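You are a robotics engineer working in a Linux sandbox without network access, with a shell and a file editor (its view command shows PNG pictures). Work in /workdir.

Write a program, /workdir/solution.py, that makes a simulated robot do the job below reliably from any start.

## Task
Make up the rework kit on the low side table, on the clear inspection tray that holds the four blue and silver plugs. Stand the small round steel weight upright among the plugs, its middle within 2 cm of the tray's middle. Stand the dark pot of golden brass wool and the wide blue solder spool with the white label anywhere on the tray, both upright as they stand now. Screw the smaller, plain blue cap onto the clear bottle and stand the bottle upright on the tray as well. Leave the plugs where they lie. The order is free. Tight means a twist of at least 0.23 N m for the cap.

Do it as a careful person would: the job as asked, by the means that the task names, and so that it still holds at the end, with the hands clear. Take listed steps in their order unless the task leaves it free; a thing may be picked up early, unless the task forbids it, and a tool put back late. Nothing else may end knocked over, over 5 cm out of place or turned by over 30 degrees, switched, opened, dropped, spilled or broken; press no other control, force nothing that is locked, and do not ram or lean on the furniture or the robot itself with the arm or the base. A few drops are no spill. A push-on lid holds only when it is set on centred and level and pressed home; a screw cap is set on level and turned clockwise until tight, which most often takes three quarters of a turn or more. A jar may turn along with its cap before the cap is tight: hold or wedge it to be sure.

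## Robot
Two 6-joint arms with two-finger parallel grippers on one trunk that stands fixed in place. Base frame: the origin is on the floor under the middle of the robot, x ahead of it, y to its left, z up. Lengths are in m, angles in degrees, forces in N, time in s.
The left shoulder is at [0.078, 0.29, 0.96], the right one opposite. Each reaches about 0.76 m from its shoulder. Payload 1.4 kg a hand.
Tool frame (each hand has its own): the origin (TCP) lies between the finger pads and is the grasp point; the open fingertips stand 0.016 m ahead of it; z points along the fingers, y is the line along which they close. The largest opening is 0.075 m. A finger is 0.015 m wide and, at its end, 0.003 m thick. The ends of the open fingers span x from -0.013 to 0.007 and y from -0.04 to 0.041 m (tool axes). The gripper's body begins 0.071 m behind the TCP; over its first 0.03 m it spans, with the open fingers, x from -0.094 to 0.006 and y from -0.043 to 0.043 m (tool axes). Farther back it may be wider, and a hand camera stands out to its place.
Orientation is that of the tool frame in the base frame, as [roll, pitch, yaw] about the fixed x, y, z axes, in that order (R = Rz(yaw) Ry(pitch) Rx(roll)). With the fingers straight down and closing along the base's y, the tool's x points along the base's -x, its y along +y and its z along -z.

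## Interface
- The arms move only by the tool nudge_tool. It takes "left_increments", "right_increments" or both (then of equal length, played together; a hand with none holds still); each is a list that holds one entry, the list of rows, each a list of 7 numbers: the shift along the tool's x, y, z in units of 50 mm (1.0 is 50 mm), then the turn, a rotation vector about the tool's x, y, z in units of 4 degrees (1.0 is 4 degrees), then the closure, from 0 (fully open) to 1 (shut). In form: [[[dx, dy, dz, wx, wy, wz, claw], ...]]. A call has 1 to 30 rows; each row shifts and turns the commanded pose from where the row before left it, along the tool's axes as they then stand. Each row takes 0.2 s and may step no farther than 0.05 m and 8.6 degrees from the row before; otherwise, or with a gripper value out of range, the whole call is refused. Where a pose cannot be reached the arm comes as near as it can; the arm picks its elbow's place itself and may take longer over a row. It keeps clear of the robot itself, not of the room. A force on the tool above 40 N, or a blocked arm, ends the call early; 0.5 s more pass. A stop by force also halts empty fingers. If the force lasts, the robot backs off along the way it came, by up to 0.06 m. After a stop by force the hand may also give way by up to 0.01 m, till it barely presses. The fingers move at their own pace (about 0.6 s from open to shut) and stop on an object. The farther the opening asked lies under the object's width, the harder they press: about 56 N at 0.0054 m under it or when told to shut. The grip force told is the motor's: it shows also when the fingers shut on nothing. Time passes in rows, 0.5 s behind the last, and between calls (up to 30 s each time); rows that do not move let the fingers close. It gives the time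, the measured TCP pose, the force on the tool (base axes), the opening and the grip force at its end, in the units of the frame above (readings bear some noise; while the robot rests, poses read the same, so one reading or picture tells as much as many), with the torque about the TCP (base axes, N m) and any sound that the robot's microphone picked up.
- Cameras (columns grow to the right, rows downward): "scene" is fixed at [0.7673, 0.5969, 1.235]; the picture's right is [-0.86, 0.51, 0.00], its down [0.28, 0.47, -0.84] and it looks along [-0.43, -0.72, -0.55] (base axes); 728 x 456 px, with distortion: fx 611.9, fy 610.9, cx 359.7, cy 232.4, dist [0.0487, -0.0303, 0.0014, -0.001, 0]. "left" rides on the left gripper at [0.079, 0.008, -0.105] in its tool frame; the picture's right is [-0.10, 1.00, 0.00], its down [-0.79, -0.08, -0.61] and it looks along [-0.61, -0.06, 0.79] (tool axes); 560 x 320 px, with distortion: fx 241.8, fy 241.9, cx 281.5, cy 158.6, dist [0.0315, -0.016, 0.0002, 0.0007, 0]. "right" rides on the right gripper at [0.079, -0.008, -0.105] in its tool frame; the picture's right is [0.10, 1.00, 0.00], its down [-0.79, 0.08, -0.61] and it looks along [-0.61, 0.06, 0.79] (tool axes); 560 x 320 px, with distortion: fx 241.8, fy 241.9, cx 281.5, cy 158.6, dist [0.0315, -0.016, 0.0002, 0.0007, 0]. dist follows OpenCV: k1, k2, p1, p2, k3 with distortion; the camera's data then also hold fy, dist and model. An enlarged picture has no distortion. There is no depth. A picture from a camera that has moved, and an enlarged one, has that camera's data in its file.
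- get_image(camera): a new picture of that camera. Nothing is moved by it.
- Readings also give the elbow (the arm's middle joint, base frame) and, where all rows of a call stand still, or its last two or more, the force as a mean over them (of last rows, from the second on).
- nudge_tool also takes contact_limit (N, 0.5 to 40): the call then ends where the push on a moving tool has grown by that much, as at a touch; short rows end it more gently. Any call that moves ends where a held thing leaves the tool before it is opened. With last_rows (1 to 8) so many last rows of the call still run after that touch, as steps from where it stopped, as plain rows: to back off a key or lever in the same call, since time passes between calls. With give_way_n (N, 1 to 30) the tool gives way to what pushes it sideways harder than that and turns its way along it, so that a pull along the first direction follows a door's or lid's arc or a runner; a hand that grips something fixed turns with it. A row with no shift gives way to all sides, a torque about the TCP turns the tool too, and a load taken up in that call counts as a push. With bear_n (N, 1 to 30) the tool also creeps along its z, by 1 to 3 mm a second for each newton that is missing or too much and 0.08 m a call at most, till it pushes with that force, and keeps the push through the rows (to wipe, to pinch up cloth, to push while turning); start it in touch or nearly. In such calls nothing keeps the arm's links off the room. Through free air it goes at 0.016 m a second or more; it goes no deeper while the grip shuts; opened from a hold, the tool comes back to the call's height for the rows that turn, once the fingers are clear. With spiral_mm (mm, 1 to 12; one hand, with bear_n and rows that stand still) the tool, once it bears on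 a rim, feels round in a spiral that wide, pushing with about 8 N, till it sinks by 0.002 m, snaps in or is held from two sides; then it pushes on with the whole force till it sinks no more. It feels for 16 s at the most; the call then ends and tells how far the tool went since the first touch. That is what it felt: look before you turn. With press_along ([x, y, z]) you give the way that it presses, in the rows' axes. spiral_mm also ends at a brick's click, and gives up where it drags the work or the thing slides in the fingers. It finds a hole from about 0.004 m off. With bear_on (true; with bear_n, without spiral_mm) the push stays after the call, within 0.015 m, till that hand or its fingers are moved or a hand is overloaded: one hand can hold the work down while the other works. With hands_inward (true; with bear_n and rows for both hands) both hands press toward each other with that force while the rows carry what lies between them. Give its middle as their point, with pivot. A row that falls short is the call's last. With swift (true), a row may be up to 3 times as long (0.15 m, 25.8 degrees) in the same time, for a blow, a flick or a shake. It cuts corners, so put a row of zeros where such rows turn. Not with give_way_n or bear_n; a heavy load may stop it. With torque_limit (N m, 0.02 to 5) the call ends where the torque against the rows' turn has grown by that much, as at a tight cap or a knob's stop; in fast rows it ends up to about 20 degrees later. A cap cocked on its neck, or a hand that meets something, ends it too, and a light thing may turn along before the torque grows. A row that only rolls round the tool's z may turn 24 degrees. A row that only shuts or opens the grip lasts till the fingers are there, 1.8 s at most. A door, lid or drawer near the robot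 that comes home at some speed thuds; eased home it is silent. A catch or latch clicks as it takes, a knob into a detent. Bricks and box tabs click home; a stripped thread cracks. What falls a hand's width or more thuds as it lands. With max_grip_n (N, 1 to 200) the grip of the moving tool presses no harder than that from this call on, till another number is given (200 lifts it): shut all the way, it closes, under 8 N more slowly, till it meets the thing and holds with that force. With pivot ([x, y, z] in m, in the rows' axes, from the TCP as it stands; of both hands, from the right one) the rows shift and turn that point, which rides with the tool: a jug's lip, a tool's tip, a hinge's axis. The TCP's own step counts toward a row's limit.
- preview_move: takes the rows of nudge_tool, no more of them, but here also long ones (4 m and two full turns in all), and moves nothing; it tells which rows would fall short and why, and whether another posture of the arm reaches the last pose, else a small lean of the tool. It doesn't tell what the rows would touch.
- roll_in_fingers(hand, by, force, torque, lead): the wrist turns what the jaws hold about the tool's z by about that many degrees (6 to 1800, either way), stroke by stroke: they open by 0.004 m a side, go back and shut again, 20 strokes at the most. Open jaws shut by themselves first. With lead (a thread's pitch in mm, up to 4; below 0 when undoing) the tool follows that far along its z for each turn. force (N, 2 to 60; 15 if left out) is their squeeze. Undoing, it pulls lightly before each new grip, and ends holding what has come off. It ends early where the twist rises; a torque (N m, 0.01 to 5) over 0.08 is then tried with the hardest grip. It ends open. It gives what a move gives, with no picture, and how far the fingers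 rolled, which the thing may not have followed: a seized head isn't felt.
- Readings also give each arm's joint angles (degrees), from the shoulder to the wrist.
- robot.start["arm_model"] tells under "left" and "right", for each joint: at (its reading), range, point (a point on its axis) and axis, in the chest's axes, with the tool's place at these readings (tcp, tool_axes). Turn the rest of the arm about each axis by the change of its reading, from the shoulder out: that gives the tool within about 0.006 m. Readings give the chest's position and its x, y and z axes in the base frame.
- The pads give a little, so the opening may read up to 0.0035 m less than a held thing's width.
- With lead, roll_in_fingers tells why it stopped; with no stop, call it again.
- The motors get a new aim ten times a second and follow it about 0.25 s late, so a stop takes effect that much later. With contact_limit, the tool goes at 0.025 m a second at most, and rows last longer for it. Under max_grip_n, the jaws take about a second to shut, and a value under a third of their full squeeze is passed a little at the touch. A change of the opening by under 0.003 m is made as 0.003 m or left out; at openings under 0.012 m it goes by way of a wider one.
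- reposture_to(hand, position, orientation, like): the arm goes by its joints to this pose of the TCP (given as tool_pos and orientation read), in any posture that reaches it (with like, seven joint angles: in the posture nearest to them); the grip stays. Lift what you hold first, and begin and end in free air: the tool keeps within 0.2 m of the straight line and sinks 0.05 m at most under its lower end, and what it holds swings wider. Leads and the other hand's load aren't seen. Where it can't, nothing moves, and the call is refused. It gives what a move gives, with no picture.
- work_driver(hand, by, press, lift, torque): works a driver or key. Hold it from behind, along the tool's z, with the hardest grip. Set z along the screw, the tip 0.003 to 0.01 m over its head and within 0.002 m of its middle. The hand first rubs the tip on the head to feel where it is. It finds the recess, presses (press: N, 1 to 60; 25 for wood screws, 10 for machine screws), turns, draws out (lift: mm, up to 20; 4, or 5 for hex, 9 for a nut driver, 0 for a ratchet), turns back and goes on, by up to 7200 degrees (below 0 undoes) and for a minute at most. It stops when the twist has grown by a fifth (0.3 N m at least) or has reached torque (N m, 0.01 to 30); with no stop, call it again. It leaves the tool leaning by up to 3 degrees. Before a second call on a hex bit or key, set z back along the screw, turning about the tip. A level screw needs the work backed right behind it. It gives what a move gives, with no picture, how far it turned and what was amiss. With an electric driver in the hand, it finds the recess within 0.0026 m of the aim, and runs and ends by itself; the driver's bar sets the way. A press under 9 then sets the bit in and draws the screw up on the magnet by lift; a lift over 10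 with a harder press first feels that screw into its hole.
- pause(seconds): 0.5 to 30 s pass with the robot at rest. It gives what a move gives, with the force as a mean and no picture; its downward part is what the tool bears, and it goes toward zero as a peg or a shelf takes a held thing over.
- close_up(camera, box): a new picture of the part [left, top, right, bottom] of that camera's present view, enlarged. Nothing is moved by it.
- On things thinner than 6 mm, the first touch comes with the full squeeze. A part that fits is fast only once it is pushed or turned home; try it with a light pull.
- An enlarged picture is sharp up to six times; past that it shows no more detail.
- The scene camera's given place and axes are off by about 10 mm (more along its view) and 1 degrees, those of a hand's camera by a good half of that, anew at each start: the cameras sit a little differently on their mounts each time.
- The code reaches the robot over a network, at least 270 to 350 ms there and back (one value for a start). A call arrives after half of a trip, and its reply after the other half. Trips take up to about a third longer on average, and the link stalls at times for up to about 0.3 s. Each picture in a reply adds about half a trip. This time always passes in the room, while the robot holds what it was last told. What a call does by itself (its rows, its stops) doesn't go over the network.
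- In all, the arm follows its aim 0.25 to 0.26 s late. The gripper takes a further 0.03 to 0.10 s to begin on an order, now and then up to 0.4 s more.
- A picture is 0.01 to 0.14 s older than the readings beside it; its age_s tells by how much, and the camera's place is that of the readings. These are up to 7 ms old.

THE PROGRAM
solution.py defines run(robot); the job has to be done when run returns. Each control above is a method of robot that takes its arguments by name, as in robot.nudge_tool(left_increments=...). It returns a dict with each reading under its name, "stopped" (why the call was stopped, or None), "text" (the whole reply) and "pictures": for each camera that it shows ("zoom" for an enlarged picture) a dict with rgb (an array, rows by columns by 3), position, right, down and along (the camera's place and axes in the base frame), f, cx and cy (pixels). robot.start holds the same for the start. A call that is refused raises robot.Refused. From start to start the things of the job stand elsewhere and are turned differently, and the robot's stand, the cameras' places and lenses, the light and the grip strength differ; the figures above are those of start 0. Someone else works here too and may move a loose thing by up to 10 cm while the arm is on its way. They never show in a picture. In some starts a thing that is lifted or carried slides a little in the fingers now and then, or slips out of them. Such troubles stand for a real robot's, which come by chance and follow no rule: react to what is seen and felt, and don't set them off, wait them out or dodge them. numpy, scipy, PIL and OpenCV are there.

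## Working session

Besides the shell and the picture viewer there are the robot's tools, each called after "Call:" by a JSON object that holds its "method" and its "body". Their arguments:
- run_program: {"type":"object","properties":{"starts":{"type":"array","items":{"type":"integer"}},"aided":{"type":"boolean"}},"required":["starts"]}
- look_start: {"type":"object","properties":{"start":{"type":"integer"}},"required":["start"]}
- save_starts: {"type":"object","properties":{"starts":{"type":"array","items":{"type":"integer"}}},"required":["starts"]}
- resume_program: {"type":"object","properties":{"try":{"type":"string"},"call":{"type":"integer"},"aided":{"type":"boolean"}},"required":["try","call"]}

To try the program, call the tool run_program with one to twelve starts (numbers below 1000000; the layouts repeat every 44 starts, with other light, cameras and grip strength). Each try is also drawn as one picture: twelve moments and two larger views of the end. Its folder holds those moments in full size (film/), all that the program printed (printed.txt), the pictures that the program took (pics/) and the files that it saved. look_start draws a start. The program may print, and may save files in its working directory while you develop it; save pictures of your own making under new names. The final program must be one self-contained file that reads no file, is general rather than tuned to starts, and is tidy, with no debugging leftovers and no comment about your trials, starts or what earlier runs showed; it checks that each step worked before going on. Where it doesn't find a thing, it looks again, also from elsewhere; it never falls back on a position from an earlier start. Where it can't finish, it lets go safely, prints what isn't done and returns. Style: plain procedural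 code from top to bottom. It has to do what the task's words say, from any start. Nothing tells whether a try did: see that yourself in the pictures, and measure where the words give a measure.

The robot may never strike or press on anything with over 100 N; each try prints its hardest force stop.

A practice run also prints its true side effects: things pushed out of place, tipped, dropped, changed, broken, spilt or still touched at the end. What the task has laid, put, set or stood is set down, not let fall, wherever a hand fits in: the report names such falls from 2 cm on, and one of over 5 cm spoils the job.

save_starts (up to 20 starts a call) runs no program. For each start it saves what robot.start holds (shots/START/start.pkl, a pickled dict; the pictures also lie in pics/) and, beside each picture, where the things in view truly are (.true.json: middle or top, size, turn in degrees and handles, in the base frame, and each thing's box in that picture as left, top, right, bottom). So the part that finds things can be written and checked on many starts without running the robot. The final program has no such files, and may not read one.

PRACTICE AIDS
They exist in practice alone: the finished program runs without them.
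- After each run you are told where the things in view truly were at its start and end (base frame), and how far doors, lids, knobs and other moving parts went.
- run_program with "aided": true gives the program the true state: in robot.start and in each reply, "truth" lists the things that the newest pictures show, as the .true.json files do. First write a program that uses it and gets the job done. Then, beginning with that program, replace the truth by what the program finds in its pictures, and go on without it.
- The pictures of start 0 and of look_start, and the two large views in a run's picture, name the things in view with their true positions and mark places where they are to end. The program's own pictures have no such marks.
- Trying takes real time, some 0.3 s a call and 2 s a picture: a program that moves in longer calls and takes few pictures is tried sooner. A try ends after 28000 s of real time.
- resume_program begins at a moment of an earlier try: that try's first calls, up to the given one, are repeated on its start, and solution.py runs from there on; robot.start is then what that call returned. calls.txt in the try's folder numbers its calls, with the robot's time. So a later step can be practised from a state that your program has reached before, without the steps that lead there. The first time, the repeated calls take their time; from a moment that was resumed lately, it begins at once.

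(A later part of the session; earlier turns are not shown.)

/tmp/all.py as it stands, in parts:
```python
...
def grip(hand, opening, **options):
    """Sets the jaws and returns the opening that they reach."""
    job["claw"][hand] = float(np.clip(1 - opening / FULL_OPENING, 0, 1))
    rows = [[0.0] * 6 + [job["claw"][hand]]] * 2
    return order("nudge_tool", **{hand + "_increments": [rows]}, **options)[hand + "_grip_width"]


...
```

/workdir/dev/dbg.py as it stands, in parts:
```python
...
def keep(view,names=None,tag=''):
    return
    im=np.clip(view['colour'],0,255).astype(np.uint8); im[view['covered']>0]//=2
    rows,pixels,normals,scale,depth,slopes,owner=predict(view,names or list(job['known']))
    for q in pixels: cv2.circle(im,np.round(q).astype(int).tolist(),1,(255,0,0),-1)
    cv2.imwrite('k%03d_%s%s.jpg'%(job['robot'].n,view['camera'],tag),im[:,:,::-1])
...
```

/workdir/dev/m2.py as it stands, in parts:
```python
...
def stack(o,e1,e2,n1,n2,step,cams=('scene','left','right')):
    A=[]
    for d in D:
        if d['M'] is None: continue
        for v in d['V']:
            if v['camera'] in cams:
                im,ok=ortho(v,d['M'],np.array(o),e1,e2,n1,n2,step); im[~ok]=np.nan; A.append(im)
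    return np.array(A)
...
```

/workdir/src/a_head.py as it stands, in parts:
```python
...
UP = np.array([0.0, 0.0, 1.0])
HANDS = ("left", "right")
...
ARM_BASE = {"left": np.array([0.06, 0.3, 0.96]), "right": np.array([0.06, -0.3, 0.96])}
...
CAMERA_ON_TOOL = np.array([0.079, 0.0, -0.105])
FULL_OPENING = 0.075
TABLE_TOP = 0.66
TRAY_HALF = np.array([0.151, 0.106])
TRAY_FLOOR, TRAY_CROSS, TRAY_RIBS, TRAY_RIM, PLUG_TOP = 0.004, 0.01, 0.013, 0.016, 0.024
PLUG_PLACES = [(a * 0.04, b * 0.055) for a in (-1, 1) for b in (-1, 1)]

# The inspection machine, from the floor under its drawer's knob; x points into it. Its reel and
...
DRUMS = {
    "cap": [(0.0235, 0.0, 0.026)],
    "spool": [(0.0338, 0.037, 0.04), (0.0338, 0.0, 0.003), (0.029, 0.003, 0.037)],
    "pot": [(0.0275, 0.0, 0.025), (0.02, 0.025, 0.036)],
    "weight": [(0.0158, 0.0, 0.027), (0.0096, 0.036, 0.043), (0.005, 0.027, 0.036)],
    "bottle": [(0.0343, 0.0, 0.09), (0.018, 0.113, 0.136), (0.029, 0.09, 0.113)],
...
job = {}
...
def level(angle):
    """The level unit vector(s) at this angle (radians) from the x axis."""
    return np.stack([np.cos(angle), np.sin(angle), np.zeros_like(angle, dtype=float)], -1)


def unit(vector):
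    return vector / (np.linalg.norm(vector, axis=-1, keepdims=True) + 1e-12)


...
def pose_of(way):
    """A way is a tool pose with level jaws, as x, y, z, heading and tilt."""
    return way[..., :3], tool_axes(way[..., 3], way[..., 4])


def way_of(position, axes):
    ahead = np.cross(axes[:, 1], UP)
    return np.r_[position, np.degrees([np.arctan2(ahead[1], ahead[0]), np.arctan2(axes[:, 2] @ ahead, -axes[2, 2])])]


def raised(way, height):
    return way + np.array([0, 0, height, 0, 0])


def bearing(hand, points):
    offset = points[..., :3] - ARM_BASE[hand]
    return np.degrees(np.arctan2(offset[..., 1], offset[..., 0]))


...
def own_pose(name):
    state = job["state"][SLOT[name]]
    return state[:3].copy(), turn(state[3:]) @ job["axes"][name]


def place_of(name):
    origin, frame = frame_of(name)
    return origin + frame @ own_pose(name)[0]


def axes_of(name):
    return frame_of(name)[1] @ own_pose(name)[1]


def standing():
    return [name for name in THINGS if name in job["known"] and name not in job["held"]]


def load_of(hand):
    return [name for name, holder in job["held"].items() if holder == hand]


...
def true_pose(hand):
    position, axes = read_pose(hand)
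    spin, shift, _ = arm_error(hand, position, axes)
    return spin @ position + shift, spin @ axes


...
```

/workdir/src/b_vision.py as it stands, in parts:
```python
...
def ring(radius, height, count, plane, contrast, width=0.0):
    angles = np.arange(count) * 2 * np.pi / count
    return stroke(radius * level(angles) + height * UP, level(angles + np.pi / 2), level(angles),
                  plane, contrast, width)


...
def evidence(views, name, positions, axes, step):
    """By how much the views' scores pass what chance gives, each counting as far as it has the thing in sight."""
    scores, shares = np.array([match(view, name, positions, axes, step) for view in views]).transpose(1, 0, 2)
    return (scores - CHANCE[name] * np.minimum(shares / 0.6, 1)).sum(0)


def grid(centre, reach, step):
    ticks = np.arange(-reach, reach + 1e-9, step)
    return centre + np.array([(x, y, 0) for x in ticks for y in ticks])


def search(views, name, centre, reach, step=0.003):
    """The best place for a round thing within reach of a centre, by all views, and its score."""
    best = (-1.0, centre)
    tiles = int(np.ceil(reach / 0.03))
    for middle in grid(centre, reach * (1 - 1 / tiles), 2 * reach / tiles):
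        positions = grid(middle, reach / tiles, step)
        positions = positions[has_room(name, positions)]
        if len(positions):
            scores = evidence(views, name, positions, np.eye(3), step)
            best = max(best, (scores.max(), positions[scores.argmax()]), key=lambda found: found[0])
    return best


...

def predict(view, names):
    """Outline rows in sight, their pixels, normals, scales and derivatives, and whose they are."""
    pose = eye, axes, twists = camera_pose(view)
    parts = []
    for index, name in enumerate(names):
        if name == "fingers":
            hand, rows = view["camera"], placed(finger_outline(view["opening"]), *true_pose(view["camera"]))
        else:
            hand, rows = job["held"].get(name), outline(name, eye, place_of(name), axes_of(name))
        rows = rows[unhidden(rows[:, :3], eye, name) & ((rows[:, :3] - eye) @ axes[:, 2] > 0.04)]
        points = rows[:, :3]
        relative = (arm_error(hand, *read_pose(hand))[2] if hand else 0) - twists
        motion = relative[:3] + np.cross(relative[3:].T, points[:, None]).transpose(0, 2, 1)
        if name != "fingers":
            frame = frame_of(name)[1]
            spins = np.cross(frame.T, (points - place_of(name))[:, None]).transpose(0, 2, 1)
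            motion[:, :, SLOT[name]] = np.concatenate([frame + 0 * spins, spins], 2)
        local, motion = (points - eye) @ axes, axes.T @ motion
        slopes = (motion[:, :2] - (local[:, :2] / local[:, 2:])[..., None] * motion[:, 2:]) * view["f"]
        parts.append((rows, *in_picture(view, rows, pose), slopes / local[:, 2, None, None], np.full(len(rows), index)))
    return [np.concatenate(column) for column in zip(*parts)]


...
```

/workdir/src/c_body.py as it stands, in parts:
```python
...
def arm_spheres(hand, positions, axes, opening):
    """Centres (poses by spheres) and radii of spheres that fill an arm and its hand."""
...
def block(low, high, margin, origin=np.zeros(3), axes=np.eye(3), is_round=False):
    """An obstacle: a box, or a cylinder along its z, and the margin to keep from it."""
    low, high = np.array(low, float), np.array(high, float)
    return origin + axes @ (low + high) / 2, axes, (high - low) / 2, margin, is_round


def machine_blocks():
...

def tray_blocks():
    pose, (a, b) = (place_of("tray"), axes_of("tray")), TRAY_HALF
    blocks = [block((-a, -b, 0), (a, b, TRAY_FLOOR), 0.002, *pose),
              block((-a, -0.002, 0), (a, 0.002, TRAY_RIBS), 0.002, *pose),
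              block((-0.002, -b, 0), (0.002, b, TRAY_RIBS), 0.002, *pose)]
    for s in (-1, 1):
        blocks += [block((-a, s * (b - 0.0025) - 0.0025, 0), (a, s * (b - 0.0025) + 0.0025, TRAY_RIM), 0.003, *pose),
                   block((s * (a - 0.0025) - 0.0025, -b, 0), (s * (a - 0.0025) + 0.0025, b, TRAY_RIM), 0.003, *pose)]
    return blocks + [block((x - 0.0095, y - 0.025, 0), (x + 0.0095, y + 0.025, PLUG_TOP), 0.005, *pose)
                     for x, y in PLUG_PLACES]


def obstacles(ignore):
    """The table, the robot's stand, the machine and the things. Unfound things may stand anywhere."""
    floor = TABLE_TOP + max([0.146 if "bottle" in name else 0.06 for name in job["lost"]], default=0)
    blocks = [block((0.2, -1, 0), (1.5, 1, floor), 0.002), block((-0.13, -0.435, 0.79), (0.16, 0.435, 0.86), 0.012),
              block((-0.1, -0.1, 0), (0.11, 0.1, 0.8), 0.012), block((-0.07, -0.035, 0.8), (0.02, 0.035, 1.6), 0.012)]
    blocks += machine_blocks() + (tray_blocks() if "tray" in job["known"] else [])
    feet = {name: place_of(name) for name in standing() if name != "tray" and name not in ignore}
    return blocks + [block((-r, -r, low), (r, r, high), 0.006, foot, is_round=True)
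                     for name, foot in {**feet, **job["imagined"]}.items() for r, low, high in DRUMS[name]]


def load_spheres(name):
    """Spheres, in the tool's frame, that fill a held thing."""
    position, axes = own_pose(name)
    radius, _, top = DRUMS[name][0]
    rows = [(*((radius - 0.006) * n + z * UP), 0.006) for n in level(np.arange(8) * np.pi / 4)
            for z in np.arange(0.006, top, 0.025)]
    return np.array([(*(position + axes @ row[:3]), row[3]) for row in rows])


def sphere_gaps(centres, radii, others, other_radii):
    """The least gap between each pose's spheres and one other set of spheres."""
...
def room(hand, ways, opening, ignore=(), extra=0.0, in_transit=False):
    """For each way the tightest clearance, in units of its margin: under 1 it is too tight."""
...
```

```bash
cd /workdir && python - <<'E'
p='src/a_head.py'; s=open(p).read()
s=s.replace('''PLUG_PLACES = [(a * 0.04, b * 0.055) for a in (-1, 1) for b in (-1, 1)]
''','''QUADRANTS = np.array([(a, b) for a in (-1, 1) for b in (-1, 1)])
PLUG_PLACES, BAYS = QUADRANTS * [0.04, 0.055], QUADRANTS * [0.098, 0.0515]

# The boxes that the tray and its plugs are made of: x and y of the middle, half sizes, top, and margin to keep.
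TRAY_PARTS = [(0, 0, *TRAY_HALF, TRAY_FLOOR, 0.002),
              (0, 0, TRAY_HALF[0], 0.002, TRAY_RIBS, 0.002), (0, 0, 0.002, TRAY_HALF[1], TRAY_RIBS, 0.002),
              *[(0, s * (TRAY_HALF[1] - 0.0025), TRAY_HALF[0], 0.0025, TRAY_RIM, 0.003) for s in (-1, 1)],
              *[(s * (TRAY_HALF[0] - 0.0025), 0, 0.0025, TRAY_HALF[1], TRAY_RIM, 0.003) for s in (-1, 1)],
              *[(x, y, 0.0095, 0.025, PLUG_TOP, 0.005) for x, y in PLUG_PLACES]]
''')
s=s.replace('''def raised(way, height):
    return way + np.array([0, 0, height, 0, 0])
''','''def shifted(ways, lift, back=0.0):
    """Ways raised, and drawn back against their heading."""
    shifts = np.asarray(lift)[..., None] * UP - np.asarray(back)[..., None] * level(np.radians(ways[..., 3]))
    return np.concatenate([ways[..., :3] + shifts, ways[..., 3:]], -1)
''')
s=s.replace('''def standing():''','''def lean_of(name):
    return np.degrees(np.arccos(min(axes_of(name)[2, 2], 1.0)))


def standing():''')
open(p,'w').write(s)

p='src/b_vision.py'; s=open(p).read()
old=s[s.index('def search(views'):s.index('def predict(')]
s=s.replace(old,'''def resting(name, points, axes):
    """The feet of a thing, turned by these axes, where it rests with its middle over each point."""
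    radius, middle = DRUMS[name][0][0], max(drum[2] for drum in DRUMS[name]) / 2
    feet = (points - middle * axes[:, 2]) * [1, 1, 0]
    rims = np.vstack([ring(radius, height, 48, 0, 0)[:, :3] for height in (0, DRUMS[name][0][2])]) @ axes.T
    feet[:, 2] = TABLE_TOP - rims[:, 2].min()
    if "tray" in job["known"]:
        rims = rims[rims[:, 2] < rims[:, 2].min() + PLUG_TOP]
        offsets = np.float32((feet[:, None] + rims - place_of("tray")) @ axes_of("tray"))
        for x, y, a, b, top, _ in TRAY_PARTS:
            over = (abs(offsets[..., 0] - x) < a) & (abs(offsets[..., 1] - y) < b)
            feet[:, 2] = np.maximum(feet[:, 2], np.where(over, TABLE_TOP + top - rims[:, 2], 0).max(1))
    return feet


def search(views, name, centre, reach, axes, step):
    """The best evidence for a round thing at rest within reach of a centre, and its foot and axes there."""
    best = (-np.inf, centre, axes)
    tiles = int(np.ceil(reach / 0.03))
    for middle in grid(centre, reach * (1 - 1 / tiles), 2 * reach / tiles):
        feet = resting(name, grid(middle, reach / tiles, step), axes)
        feet = feet[has_room(name, feet, -0.01)]
        if len(feet):
            scores = evidence(views, name, feet, axes, step)
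            best = max(best, (scores.max(), feet[scores.argmax()], axes), key=lambda found: found[0])
    return best


def has_room(name, feet, gap):
    """Which feet leave this gap between a thing and the other round things."""
    free = np.ones(len(feet), bool)
    for other in set(standing()) - {name, "tray"}:
        free &= np.linalg.norm((feet - place_of(other))[:, :2], axis=1) > DRUMS[name][0][0] + DRUMS[other][0][0] + gap
    return free


''')
open(p,'w').write(s)

p='src/c_body.py'; s=open(p).read()
old=s[s.index('def tray_blocks'):s.index('def load_spheres')]
s=s.replace(old,'''def obstacles(ignore):
    """The table, the robot's stand, the machine and the things. Unfound things may stand anywhere."""
    floor = TABLE_TOP + max([0.146 if "bottle" in name else 0.06 for name in job["lost"]], default=0)
    blocks = [block((0.2, -1, 0), (1.5, 1, floor), 0.002), block((-0.13, -0.435, 0.79), (0.16, 0.435, 0.86), 0.012),
              block((-0.1, -0.1, 0), (0.11, 0.1, 0.8), 0.012), block((-0.07, -0.035, 0.8), (0.02, 0.035, 1.6), 0.012)]
    poses = {name: (place_of(name), axes_of(name)) for name in standing() if name not in ignore}
    poses.update({name: (foot, np.eye(3)) for name, foot in job["imagined"].items()})
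    for name, pose in poses.items():
        if name == "tray":
            blocks += [block((x - a, y - b, 0), (x + a, y + b, top), margin, *pose) for x, y, a, b, top, margin in TRAY_PARTS]
        else:
            margin = 0.009 if "bottle" in name else 0.006
            blocks += [block((-r, -r, low), (r, r, high), margin, *pose, True) for r, low, high in DRUMS[name]]
    return blocks + machine_blocks()


''')
s=s.replace('''    radius, _, top = DRUMS[name][0]
    rows = [(*((radius - 0.006) * n + z * UP), 0.006) for n in level(np.arange(8) * np.pi / 4)
            for z in np.arange(0.006, top, 0.025)]''','''    radius, _, top = DRUMS[name][0]
    rows = [(*((radius - 0.004) * n + z * UP), 0.004) for n in level(np.arange(12) * np.pi / 6)
            for z in np.linspace(0.004, top - 0.004, 2 + int(top / 0.04))] + [(0, 0, 0.004, 0.004)]''')
open(p,'w').write(s)
E
cat > src/d_plan.py <<'E'


# ----------------------------------------------------------------------------------------------
# Planning
# ----------------------------------------------------------------------------------------------
# How a thing is gripped: the height over its foot, its width there, and the height that the open fingers pass over.
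GRIPS = {"weight": (0.023, 0.0316, 0.027), "pot": (0.023, 0.055, 0.027), "spool": (0.032, 0.0676, 0.04),
         "cap": (0.021, 0.047, 0.026), "bottle": (0.131, 0.036, 0.136), "capped bottle": (0.134, 0.047, 0.144)}
SQUAT = ("weight", "pot", "spool")
NECK_TOP, CAP_SEAT, SHOULDER, STROKE_HEIGHT, STROKE_OPENING = 0.136, 0.12, 0.104, 0.139, 0.061
TILTS = np.array([-42, -36, 0, 15, 30, 40, 46, 51, 56, 61, 66, 72, 80.0])
SKEWS = np.array([-80, -60, -42, -26, -12, 0, 12, 26, 42, 60, 80.0])
LIFTS = np.array([0.04, 0.031, 0.023, 0.016])
SIDE_GAP, UPRIGHT = 0.062, 7


def opening_for(name):
    return min(GRIPS[name][1] + 0.02, FULL_OPENING)


def clearing_lift(name):
    """How far above its grip the open fingers are clear of a thing."""
    return GRIPS[name][2] - GRIPS[name][0] + 0.018


def ways_at(hand, points, tilts, skews):
    """The ways at each point, tilt and skew from the arm's own bearing."""
    ways = np.zeros((len(points), len(tilts), len(skews), 5))
    ways[..., :3], ways[..., 4] = points[:, None, None], tilts[:, None]
    ways[..., 3] = bearing(hand, points)[:, None, None] + skews
    return ways


def merits_of(hand, ways, opening, ignore, clear):
    """How freely the hand comes to each way and leaves it, upward or sideways. Under 1 it is tight."""
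    def more_room(*shifts):
        fine = rooms > 0.55
        others = [np.maximum(room(hand, shifted(ways, lift, back)[fine], opening, ignore), least) for lift, back, least in shifts]
        rooms[fine] = np.minimum(rooms[fine], np.max(others, 0))

    rooms = room(hand, ways, opening, ignore)
    more_room((LIFTS[-1], 0, -np.inf))
    more_room((clear + 0.008, 0, -np.inf), (LIFTS[-1], SIDE_GAP, -np.inf))
    more_room((LIFTS[1], 0, 1.0))
    more_room((clear + 0.035, 0, 1.3))
    return np.where(rooms > 0.55, rooms - 3 * np.maximum(1 - rooms, 0), -np.inf)


def best_ways(hand, name, feet, ignore, axis=UP):
    """For a thing at each foot, and for each tilt that the hand has with it upright: the best grip's merit and way."""
    along = np.degrees(np.arctan2(axis[1], axis[0])) - bearing(hand, feet[0])
    skews = SKEWS if axis is UP else np.r_[SKEWS, (along + 90) % 180 - 90]
    points = feet + GRIPS[name][0] * axis
    points[:, 2] = np.maximum(points[:, 2], TABLE_TOP + 0.021)
    ways = ways_at(hand, points, TILTS, skews)
    ahead = level(np.radians(ways[..., 3]))
    ways[..., 4] -= np.degrees(np.arctan2(ahead @ axis, axis[2]))
    askew = abs(np.cross(UP, ahead) @ axis)
    merits = merits_of(hand, ways, opening_for(name), ignore, clearing_lift(name))
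    merits = np.where(askew < 0.14, merits - 4 * askew - abs(skews) / 150 - np.maximum(TILTS, -4 * TILTS)[:, None] / 200, -np.inf)
    best = merits.argmax(2)[..., None]
    return np.take_along_axis(merits, best, 2)[..., 0], np.take_along_axis(ways, best[..., None], 2)[:, :, 0]


def set_down_merits(hand, name, feet, ignore):
    """By foot and by the tilt of the grip. A squat thing may lean a little as it is set down."""
    merits = best_ways(hand, name, feet, ignore)[0]
    if name in SQUAT:
        leaning = np.where(np.diff(TILTS) < 7, merits[:, 1:] - 0.6, -np.inf)
        merits[:, :-1] = np.maximum(merits[:, :-1], leaning)
    return merits


def grips_on(name):
    """For each hand, the merits and ways of its grips on a thing where it is. Grips that have failed count less."""
    axis = axes_of(name)[:, 2] if lean_of(name) > UPRIGHT else UP
    grips = {hand: [part[0] for part in best_ways(hand, name, place_of(name)[None], (name,), axis)] for hand in HANDS}
    for hand, tilt in job["failed grips"].get(name, []):
        merits, ways = grips[hand]
        merits -= 0.2 + 0.5 * (abs(ways[:, 4] - tilt) < 3)
    return grips


def plan_carry(name, goals, costs):
    """The best carry to one of the goals, or else to a spot where the thing can be gripped anew.

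    Returns the hand, the way to take the thing, and that spot (None if there is no need for one).
    """
    here = grips_on(name)
    there = {hand: set_down_merits(hand, name, goals, (name,)) - costs[:, None] for hand in HANDS}

    def best_carry(ends):
        merits = np.array([np.minimum(here[hand][0], ends[hand]) + (here[hand][0] + ends[hand]) / 10 for hand in HANDS])
        side, end, tilt = np.unravel_index(merits.argmax(), merits.shape)
        return merits.max(), HANDS[side], here[HANDS[side]][1][tilt], end

    merit, hand, way, _ = best_carry(there)
    spots = free_spots(name)
    if merit < 0.5 and len(spots):
        midway = {side: best_ways(side, name, spots, (name,))[0] for side in HANDS}
        onward = np.max([np.minimum(midway[side], there[side].max(0)).max(1) for side in HANDS], 0)
        detours = 0.8 + np.linalg.norm(spots - place_of(name), axis=1)
        relay = best_carry({side: np.minimum(midway[side], onward[:, None]) - detours[:, None] for side in HANDS})
        if relay[0] > merit:
            return relay[1], relay[2], spots[relay[3]]
    return (hand, way, None) if merit > -np.inf else None


def ways_to_set(hand, name, feet, leans, skews):
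    """The ways that stand the held thing at each foot, leaning by so many degrees."""
    foot, axes = own_pose(name)
    ways = ways_at(hand, feet, np.degrees(np.arctan2(-axes[0, 2], -axes[2, 2])) + leans, skews)
    ways[..., :3] -= pose_of(ways)[1] @ foot
    ways[..., 2] += DRUMS[name][0][0] * abs(np.sin(np.radians(leans)))[:, None]
    return ways


def plan_set_down(hand, name, goals, costs):
    """How the held thing can be set down, the best first: the goal's number, the lean and the skew."""
    leans = np.array([0, -3, 3, -6, 6, -10, 10.0] if name in SQUAT else [0, -2, 2.0])
    skews = np.arange(-80, 81, 8.0)
    ignore = ("bottle",) if name == "cap" and goals[0, 2] > TABLE_TOP + SHOULDER else ()
    merits = merits_of(hand, ways_to_set(hand, name, goals, leans, skews), opening_for(name), ignore, clearing_lift(name))
    merits -= abs(skews) / 150 + abs(leans)[:, None] / 8 + costs[:, None, None]
    choices = []
    while merits.max(initial=-np.inf) > -np.inf and len(choices) < 4:
        goal, lean, skew = np.unravel_index(merits.argmax(), merits.shape)
        choices.append((goal, leans[lean], skews[skew]))
        merits[np.ix_(np.linalg.norm(goals - goals[goal], axis=1) < 0.04, leans == leans, abs(skews - skews[skew]) < 20)] = -np.inf
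    return choices


def on_tray(spots):
    return place_of("tray") + spots @ axes_of("tray").T


def table_points():
    """Points known to be over the table: the tray's corners, and where things have stood."""
    corners = on_tray(np.column_stack([QUADRANTS * TRAY_HALF, np.zeros(4)])) if "tray" in job["known"] else []
    return [*corners, *job["table points"]]


def free_spots(name):
    """Free places for a thing beside the tray, inside the span of the points known to be over the table."""
    radius, hull = DRUMS[name][0][0], cv2.convexHull(np.float32(table_points())[:, :2].copy())
    spots = grid(np.array([0.5, 0.0, TABLE_TOP]), 0.4, 0.02)
    spots = spots[[cv2.pointPolygonTest(hull, spot[:2].tolist(), True) > radius - 0.026 for spot in spots]]
    beside = (abs((spots - place_of("tray")) @ axes_of("tray"))[:, :2] - TRAY_HALF).max(1)
    return spots[has_room(name, spots, 0.02) & (beside > radius + 0.02)]


def bay_spots(name, bay):
    """Free places for a thing in a bay, in the tray's frame, and what each costs."""
    slack = 0.041 - DRUMS[name][0][0]
    shifts = grid(np.zeros(3), slack, slack)
    spots = shifts + [*bay, TRAY_FLOOR]
    free = has_room(name, on_tray(spots), 0.005)
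    return spots[free], np.linalg.norm(shifts[free], axis=1) / slack / 3


def tray_spots(name):
    """For each place on the tray that a thing may take: its spots, and what each costs."""
    if name != "weight":
        return {tuple(bay): bay_spots(name, bay) for bay in BAYS}
    shifts = np.vstack([np.zeros(3), *(far * level(np.arange(8) * np.pi / 4) for far in (0.004, 0.008))])
    return {"middle": (shifts + TRAY_CROSS * UP, np.linalg.norm(shifts, axis=1) / 0.008)}


def worth_left(later, taken):
    """How well the things that come later can be set down, when they share out the other places."""
    worths = []
    for name in later:
        worths.append({})
        for place, (spots, costs) in tray_spots(name).items():
            merits = [(set_down_merits(hand, name, on_tray(spots[::2]), later) - costs[::2, None])[:, TILTS <= (56 if name in SQUAT else 90)].max()
                      for hand in HANDS if len(spots) and place != taken]
            worths[-1][place] = max(merits + [-6.0])
    return max(sum(worth[place] for worth, place in zip(worths, share))
               for share in itertools.product(*worths) if len(set(share)) == len(share))


def goal_spots(name, later):
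    """A thing's spots in the tray's frame. They cost more where they hinder the things that come later."""
    offers = {place: offer for place, offer in tray_spots(name).items() if len(offer[0])}
    worths = []
    for place, (spots, costs) in offers.items():
        job["imagined"] = {name: on_tray(spots[costs.argmin()])}
        worths.append(worth_left(later, place) if len(offers) > 1 else 0)
    job["imagined"] = {}
    return (np.vstack([np.zeros((0, 3))] + [spots for spots, _ in offers.values()]),
            np.hstack([[]] + [costs + max(worths) - worth for (_, costs), worth in zip(offers.values(), worths)]))


def plan_hold(foot):
    """How one hand holds the bottle's body at this foot while the other turns the cap.

    Returns the merit, the hand that turns, the holder's way and the ways at a stroke's start and end.
    """
    ignore, best = ("bottle", "capped bottle", "cap"), (-np.inf, None, None, None, None)
    for capper, holder in (HANDS, HANDS[::-1]):
        heights = np.array([[0.055], [0.065], [0.074], [0.083]])
        holds = shifted(ways_at(holder, foot[None], np.array([68, 72, 76, 80.0]), SKEWS[2:-2])[0], heights, 0.004)
        hold_merits = merits_of(holder, holds, FULL_OPENING, ignore, SHOULDER + 0.018 - heights)
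        holds, hold_merits = holds[hold_merits > -np.inf], hold_merits[hold_merits > -np.inf]
        sweeps = ways_at(capper, (foot + STROKE_HEIGHT * UP)[None], np.array([0, 15, 30, 42.0]), np.arange(110, -111, -10.0))[0]
        for sweep, merits in zip(sweeps, merits_of(capper, sweeps, STROKE_OPENING, ignore, clearing_lift("capped bottle"))):
            sweep, merits = sweep[merits > -np.inf], merits[merits > -np.inf]
            centres, radii = arm_spheres(capper, *pose_of(sweep), STROKE_OPENING)
            for hold, hold_merit in zip(holds, hold_merits) if len(sweep) > 3 else ():
                others, other_radii = arm_spheres(holder, *pose_of(hold[None]), FULL_OPENING)
                gaps = sphere_gaps(centres, radii, others[0], other_radii) / 0.006
                both = np.minimum(np.minimum(merits, hold_merit), np.where(gaps > 0.6, np.minimum(gaps, 4 * gaps - 3), -np.inf))
                for steps in (3, 4, 6):
                    for first, last in zip(range(len(sweep)), range(steps, len(sweep))):
                        merit = both[first:last + 1].min() + steps / 8 - abs(hold[3] - bearing(holder, hold)) / 200 - sweep[0, 4] / 40
                        if merit > best[0] and sweep[first, 3] - sweep[last, 3] < 10 * steps + 1:
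                            best = (merit, capper, hold, sweep[first], sweep[last])
    return best


def capping_spots(name, least):
    """Free spots where the cap can be tightened with more than this merit, and what each costs."""
    spots = free_spots(name)
    merits = np.array([plan_hold(spot)[0] for spot in spots])
    fine = merits > least
    return spots[fine], merits.max(initial=least) - merits[fine] + 2 * np.linalg.norm(spots[fine] - place_of(name), axis=1)


def to_polar(hand, way):
    swing = bearing(hand, way)
    return np.array([swing, np.linalg.norm((way[:3] - ARM_BASE[hand])[:2]), way[2], (way[3] - swing + 180) % 360 - 180, way[4]])


def from_polar(hand, polar):
    places = ARM_BASE[hand] + polar[..., 1:2] * level(np.radians(polar[..., 0]))
    return np.stack([places[..., 0], places[..., 1], polar[..., 2], polar[..., 0] + polar[..., 3], polar[..., 4]], -1)


def fall_risk(hand, routes):
    """A load is best carried low, and not over the plugs or the other things."""
    risk = np.zeros(routes.shape[:-1])
    for name in load_of(hand):
        positions, axes = pose_of(routes)
        feet = positions + axes @ own_pose(name)[0]
        risk += 12 * np.maximum(feet[..., 2] - TABLE_TOP - 0.025, 0)
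        plugs = on_tray(np.column_stack([PLUG_PLACES, np.zeros(4)]))
        for point in [*plugs, *(place_of(other) for other in standing() if other != "tray")]:
            risk += np.clip((DRUMS[name][0][0] + 0.045 - np.linalg.norm((feet - point)[..., :2], axis=-1)) / 0.02, 0, 2)
    return risk


def plan_route(hand, goal):
    """A clear route of three legs from where the hand is to the goal, as a row of ways, or None."""
    ends = np.array([way_of(*true_pose(hand)), goal])
    opening, polar = job["reading"][hand + "_grip_width"], np.array([to_polar(hand, way) for way in ends])
    needed = np.minimum(room(hand, ends, opening, in_transit=True) - 0.1, 1)
    spread = np.array([8, 0.05, 0.035, 10, 0 if load_of(hand) else 10])
    vias = np.array([np.clip(polar, [-180, 0, z, -180, -90], [180, far, 2, 180, 90])
                     for z in np.arange(0.72, 1.0, 0.03) for far in (1, 0.5, 0.42, 0.34)])
    vias = np.concatenate([vias, [polar[0] + [[1 / 3], [2 / 3]] * (polar[1] - polar[0])]])
    for attempt in range(14):
        corners = np.concatenate([polar[:1] + 0 * vias[:, :1], vias, polar[1:] + 0 * vias[:, :1]], 1)
        routes = from_polar(hand, np.linspace(corners[:, :-1], corners[:, 1:], 12, axis=2)).reshape(len(vias), -1, 5)
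        steps = np.linalg.norm(np.diff(routes, axis=1, prepend=routes[:, :1]) * [1, 1, 1, 0.002, 0.002], axis=2)
        gone = steps.cumsum(1)
        left = gone[:, -1:] - gone
        rooms = room(hand, routes, opening, (), np.clip(np.minimum(gone, left) / 5 - 0.003, 0, 0.012), True)
        lack = np.maximum(np.minimum(np.minimum(needed[0] + gone * 5, needed[1] + left * 5), 1) - rooms, 0)
        costs = (steps * (1 + fall_risk(hand, routes))).sum(1) - 0.1 * rooms.mean(1) + steps.max(1) + lack.max(1) + 3 * lack.mean(1)
        fine = lack.max(1) < 0.05 * attempt + 0.01
        if attempt > 2 * len(load_of(hand)) and fine.any():
            return routes[np.where(fine, costs, np.inf).argmin()]
        elite, noise = vias[np.argsort(costs)[:5]], job["random"].standard_normal((40, 2, 5))
        shares = np.sort(job["random"].uniform(-0.2, 1.2, (15, 2, 5)).clip(0, 1), axis=1)
        vias = np.concatenate([elite, np.tile(elite, (8, 1, 1)) + noise * spread * np.linspace(0.2, 1, 40)[:, None, None],
                               polar[0] + shares * (polar[1] - polar[0]) + noise[:15] * spread + [0, -0.03, 0.03, 0, 0]])
    return None


def table_middle():
    points = [place_of(name) for name in standing()] or [np.array([0.5, 0.0, 0.0])]
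    return np.r_[(np.min(points, 0) + np.max(points, 0))[:2] / 2, TABLE_TOP]


def parking_ways(hand):
    """Ways near the shoulder from which an idle hand overlooks the table, the best first."""
    side = 1 if hand == "left" else -1
    polar = np.array([(side * swing, radius, z, 0, 28) for swing in (-15, 0, 15, 30) for radius in (0.17, 0.21)
                      for z in (0.91, 0.95) for _ in range(3)])
    ways = from_polar(hand, polar)
    toward = table_middle() - ways[:, :3]
    aside = np.tile([0, 15, 30], len(ways) // 3)
    ways[:, 3] = np.degrees(np.arctan2(toward[:, 1], toward[:, 0])) + side * aside
    rooms = room(hand, ways, FULL_OPENING, extra=0.01)
    return ways[np.argsort(abs(side * polar[:, 0] - 15) / 60 + aside / 60 + 3 * polar[:, 1] - np.minimum(rooms, 1.6))]


def viewing_ways(hand, point):
    """Ways from which the hand's camera has this point in sight, the best first."""
    ways = ways_at(hand, np.tile(point, (4, 1)), np.arange(0, 46, 15.0), SKEWS[2:-2])
    sight = unit(np.array([0.035, 0, 0]) - CAMERA_ON_TOOL)
    distances = np.array([0.26, 0.31, 0.37, 0.44])[:, None, None]
    ways[..., :3] -= (pose_of(ways)[1] @ (CAMERA_ON_TOOL + distances[..., None] * sight)[..., None])[..., 0]
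    rooms = room(hand, ways, FULL_OPENING, extra=0.02)
    merits = rooms / 4 - 4 * distances - abs(SKEWS[2:-2]) / 200 - ways[..., 4] / 100
    return ways[rooms > 1][np.argsort(-merits[rooms > 1])]
E
cat dev/p1.py
```

```text
from pl import *
def setpose(h,way):
    p,R=motor_pose(h,*pose_of(way)); job['reading'][h+'_tool_pos']=p; job['reading'][h+'_orientation']=Rotation.from_matrix(R).as_euler('xyz',degrees=True)
def go(h,way,tag=''):
    r=plan_route(h,way); setpose(h,way); return '' if r is not None else ' NR(%s%s)'%(h[0],tag)
PARK={}
def park(h):
    if PARK.get(h): return ''
    PARK[h]=True
    return go(h,parking_ways(h)[0],'p')
def hover(h,way,op,ign):
    w=np.array([raised(way,l) for l in LIFTS]); r=room(h,w,op,ign,in_transit=True); return w[np.argmax(np.minimum(r,1.2))]
def carry(name,goals,costs,ignore=()):
    out=''
    for k in range(3):
        plan=plan_carry(name,goals,costs) if len(goals) else None
        if plan is None: return out+' %s:NONE'%name
        h,a,spot=plan; out+=park(other_hand(h)); PARK[h]=False; op=job['reading'][h+'_grip_width']=opening_for(name)
        ra=room(h,a[None],op,(name,),in_transit=True)[0]; ha=hover(h,a,op,(name,))
        out+=go(h,ha,'a'); setpose(h,a); p=place_of(name); job['held'][name]=h; put(name,p); setpose(h,ha); job['reading'][h+'_grip_width']=GRIPS[name][1]
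        G,C=(goals,costs) if spot is None else (spot[None],np.zeros(1))
        ch=plan_set_down(h,name,G,C)
        if not ch: del job['held'][name]; put(name,p); return out+' %s:NOSET'%name
        g,lean,skew=ch[0]; b=ways_to_set(h,name,G[g][None],np.array([lean]),np.array([skew]))[0,0,0]
        rb=column_room(h,b[None],op,(name,*ignore))[0]; hb=hover(h,b,op,(name,*ignore))
        out+=go(h,hb,'b'); del job['held'][name]; put(name,G[g]); setpose(h,hb)
        out+=' %s%s:%s%d%s(%.1f,%.1f%s)'%(name[:2] if name!='capped bottle' else 'CB','' if spot is None else '*',h[0],a[4],'%+d'%lean if lean else '',ra,rb,' c%.1f'%C[g] if C[g]>.05 else '')
        if spot is None: return out
    return out+' LOOP'
for s in (range(int(sys.argv[1]),44,2) if len(sys.argv)==2 else map(int,sys.argv[2:])):
    T=setup(s); t=time.time(); PARK.clear(); out=park('left')+park('right')
    L=['weight','pot','spool','capped bottle']
    for i,n in enumerate(L[:3]):
        sp,c=tray_spots(n,L[i+1:]); out+=carry(n,on_tray(sp),c)
    m=max(plan_hold(place_of('bottle'),h)[0] for h in HANDS)
    if m<0:
        sp,c=capping_spots('bottle'); out+=' [%d]'%len(sp)
        if len(sp): out+=carry('bottle',sp,c)
    out+=carry('cap',(place_of('bottle')+CAP_SEAT*UP)[None],np.zeros(1))
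    put('capped bottle',place_of('bottle')); job['known']-={'cap','bottle'}
    (m,hold,a,b),h=max(((plan_hold(place_of('capped bottle'),h),h) for h in HANDS),key=lambda x:x[0][0])
    if hold is None: out+=' NOHOLD'
    else:
        o=other_hand(h); out+=' H%s%.1f/%d/%d %d..%d'%(h[0],m,hold[4],hold[3]-bearing(o,hold),a[3]-bearing(h,a),b[3]-bearing(h,b))
        job['reading'][o+'_grip_width']=.075; job['reading'][h+'_grip_width']=STROKE_OPENING; hh=hover(o,hold,.075,('capped bottle',))
        out+=park(h)+go(o,hh,'h'); setpose(o,hold); PARK.clear(); out+=go(h,raised(a,.035),'t')+park(h); setpose(o,hh)
    sp,c=tray_spots('capped bottle',[]); out+=carry('capped bottle',on_tray(sp),c)
    print(s,out.replace('(2.5,2.5)',''),'%.0fs'%(time.time()-t),flush=True)
```

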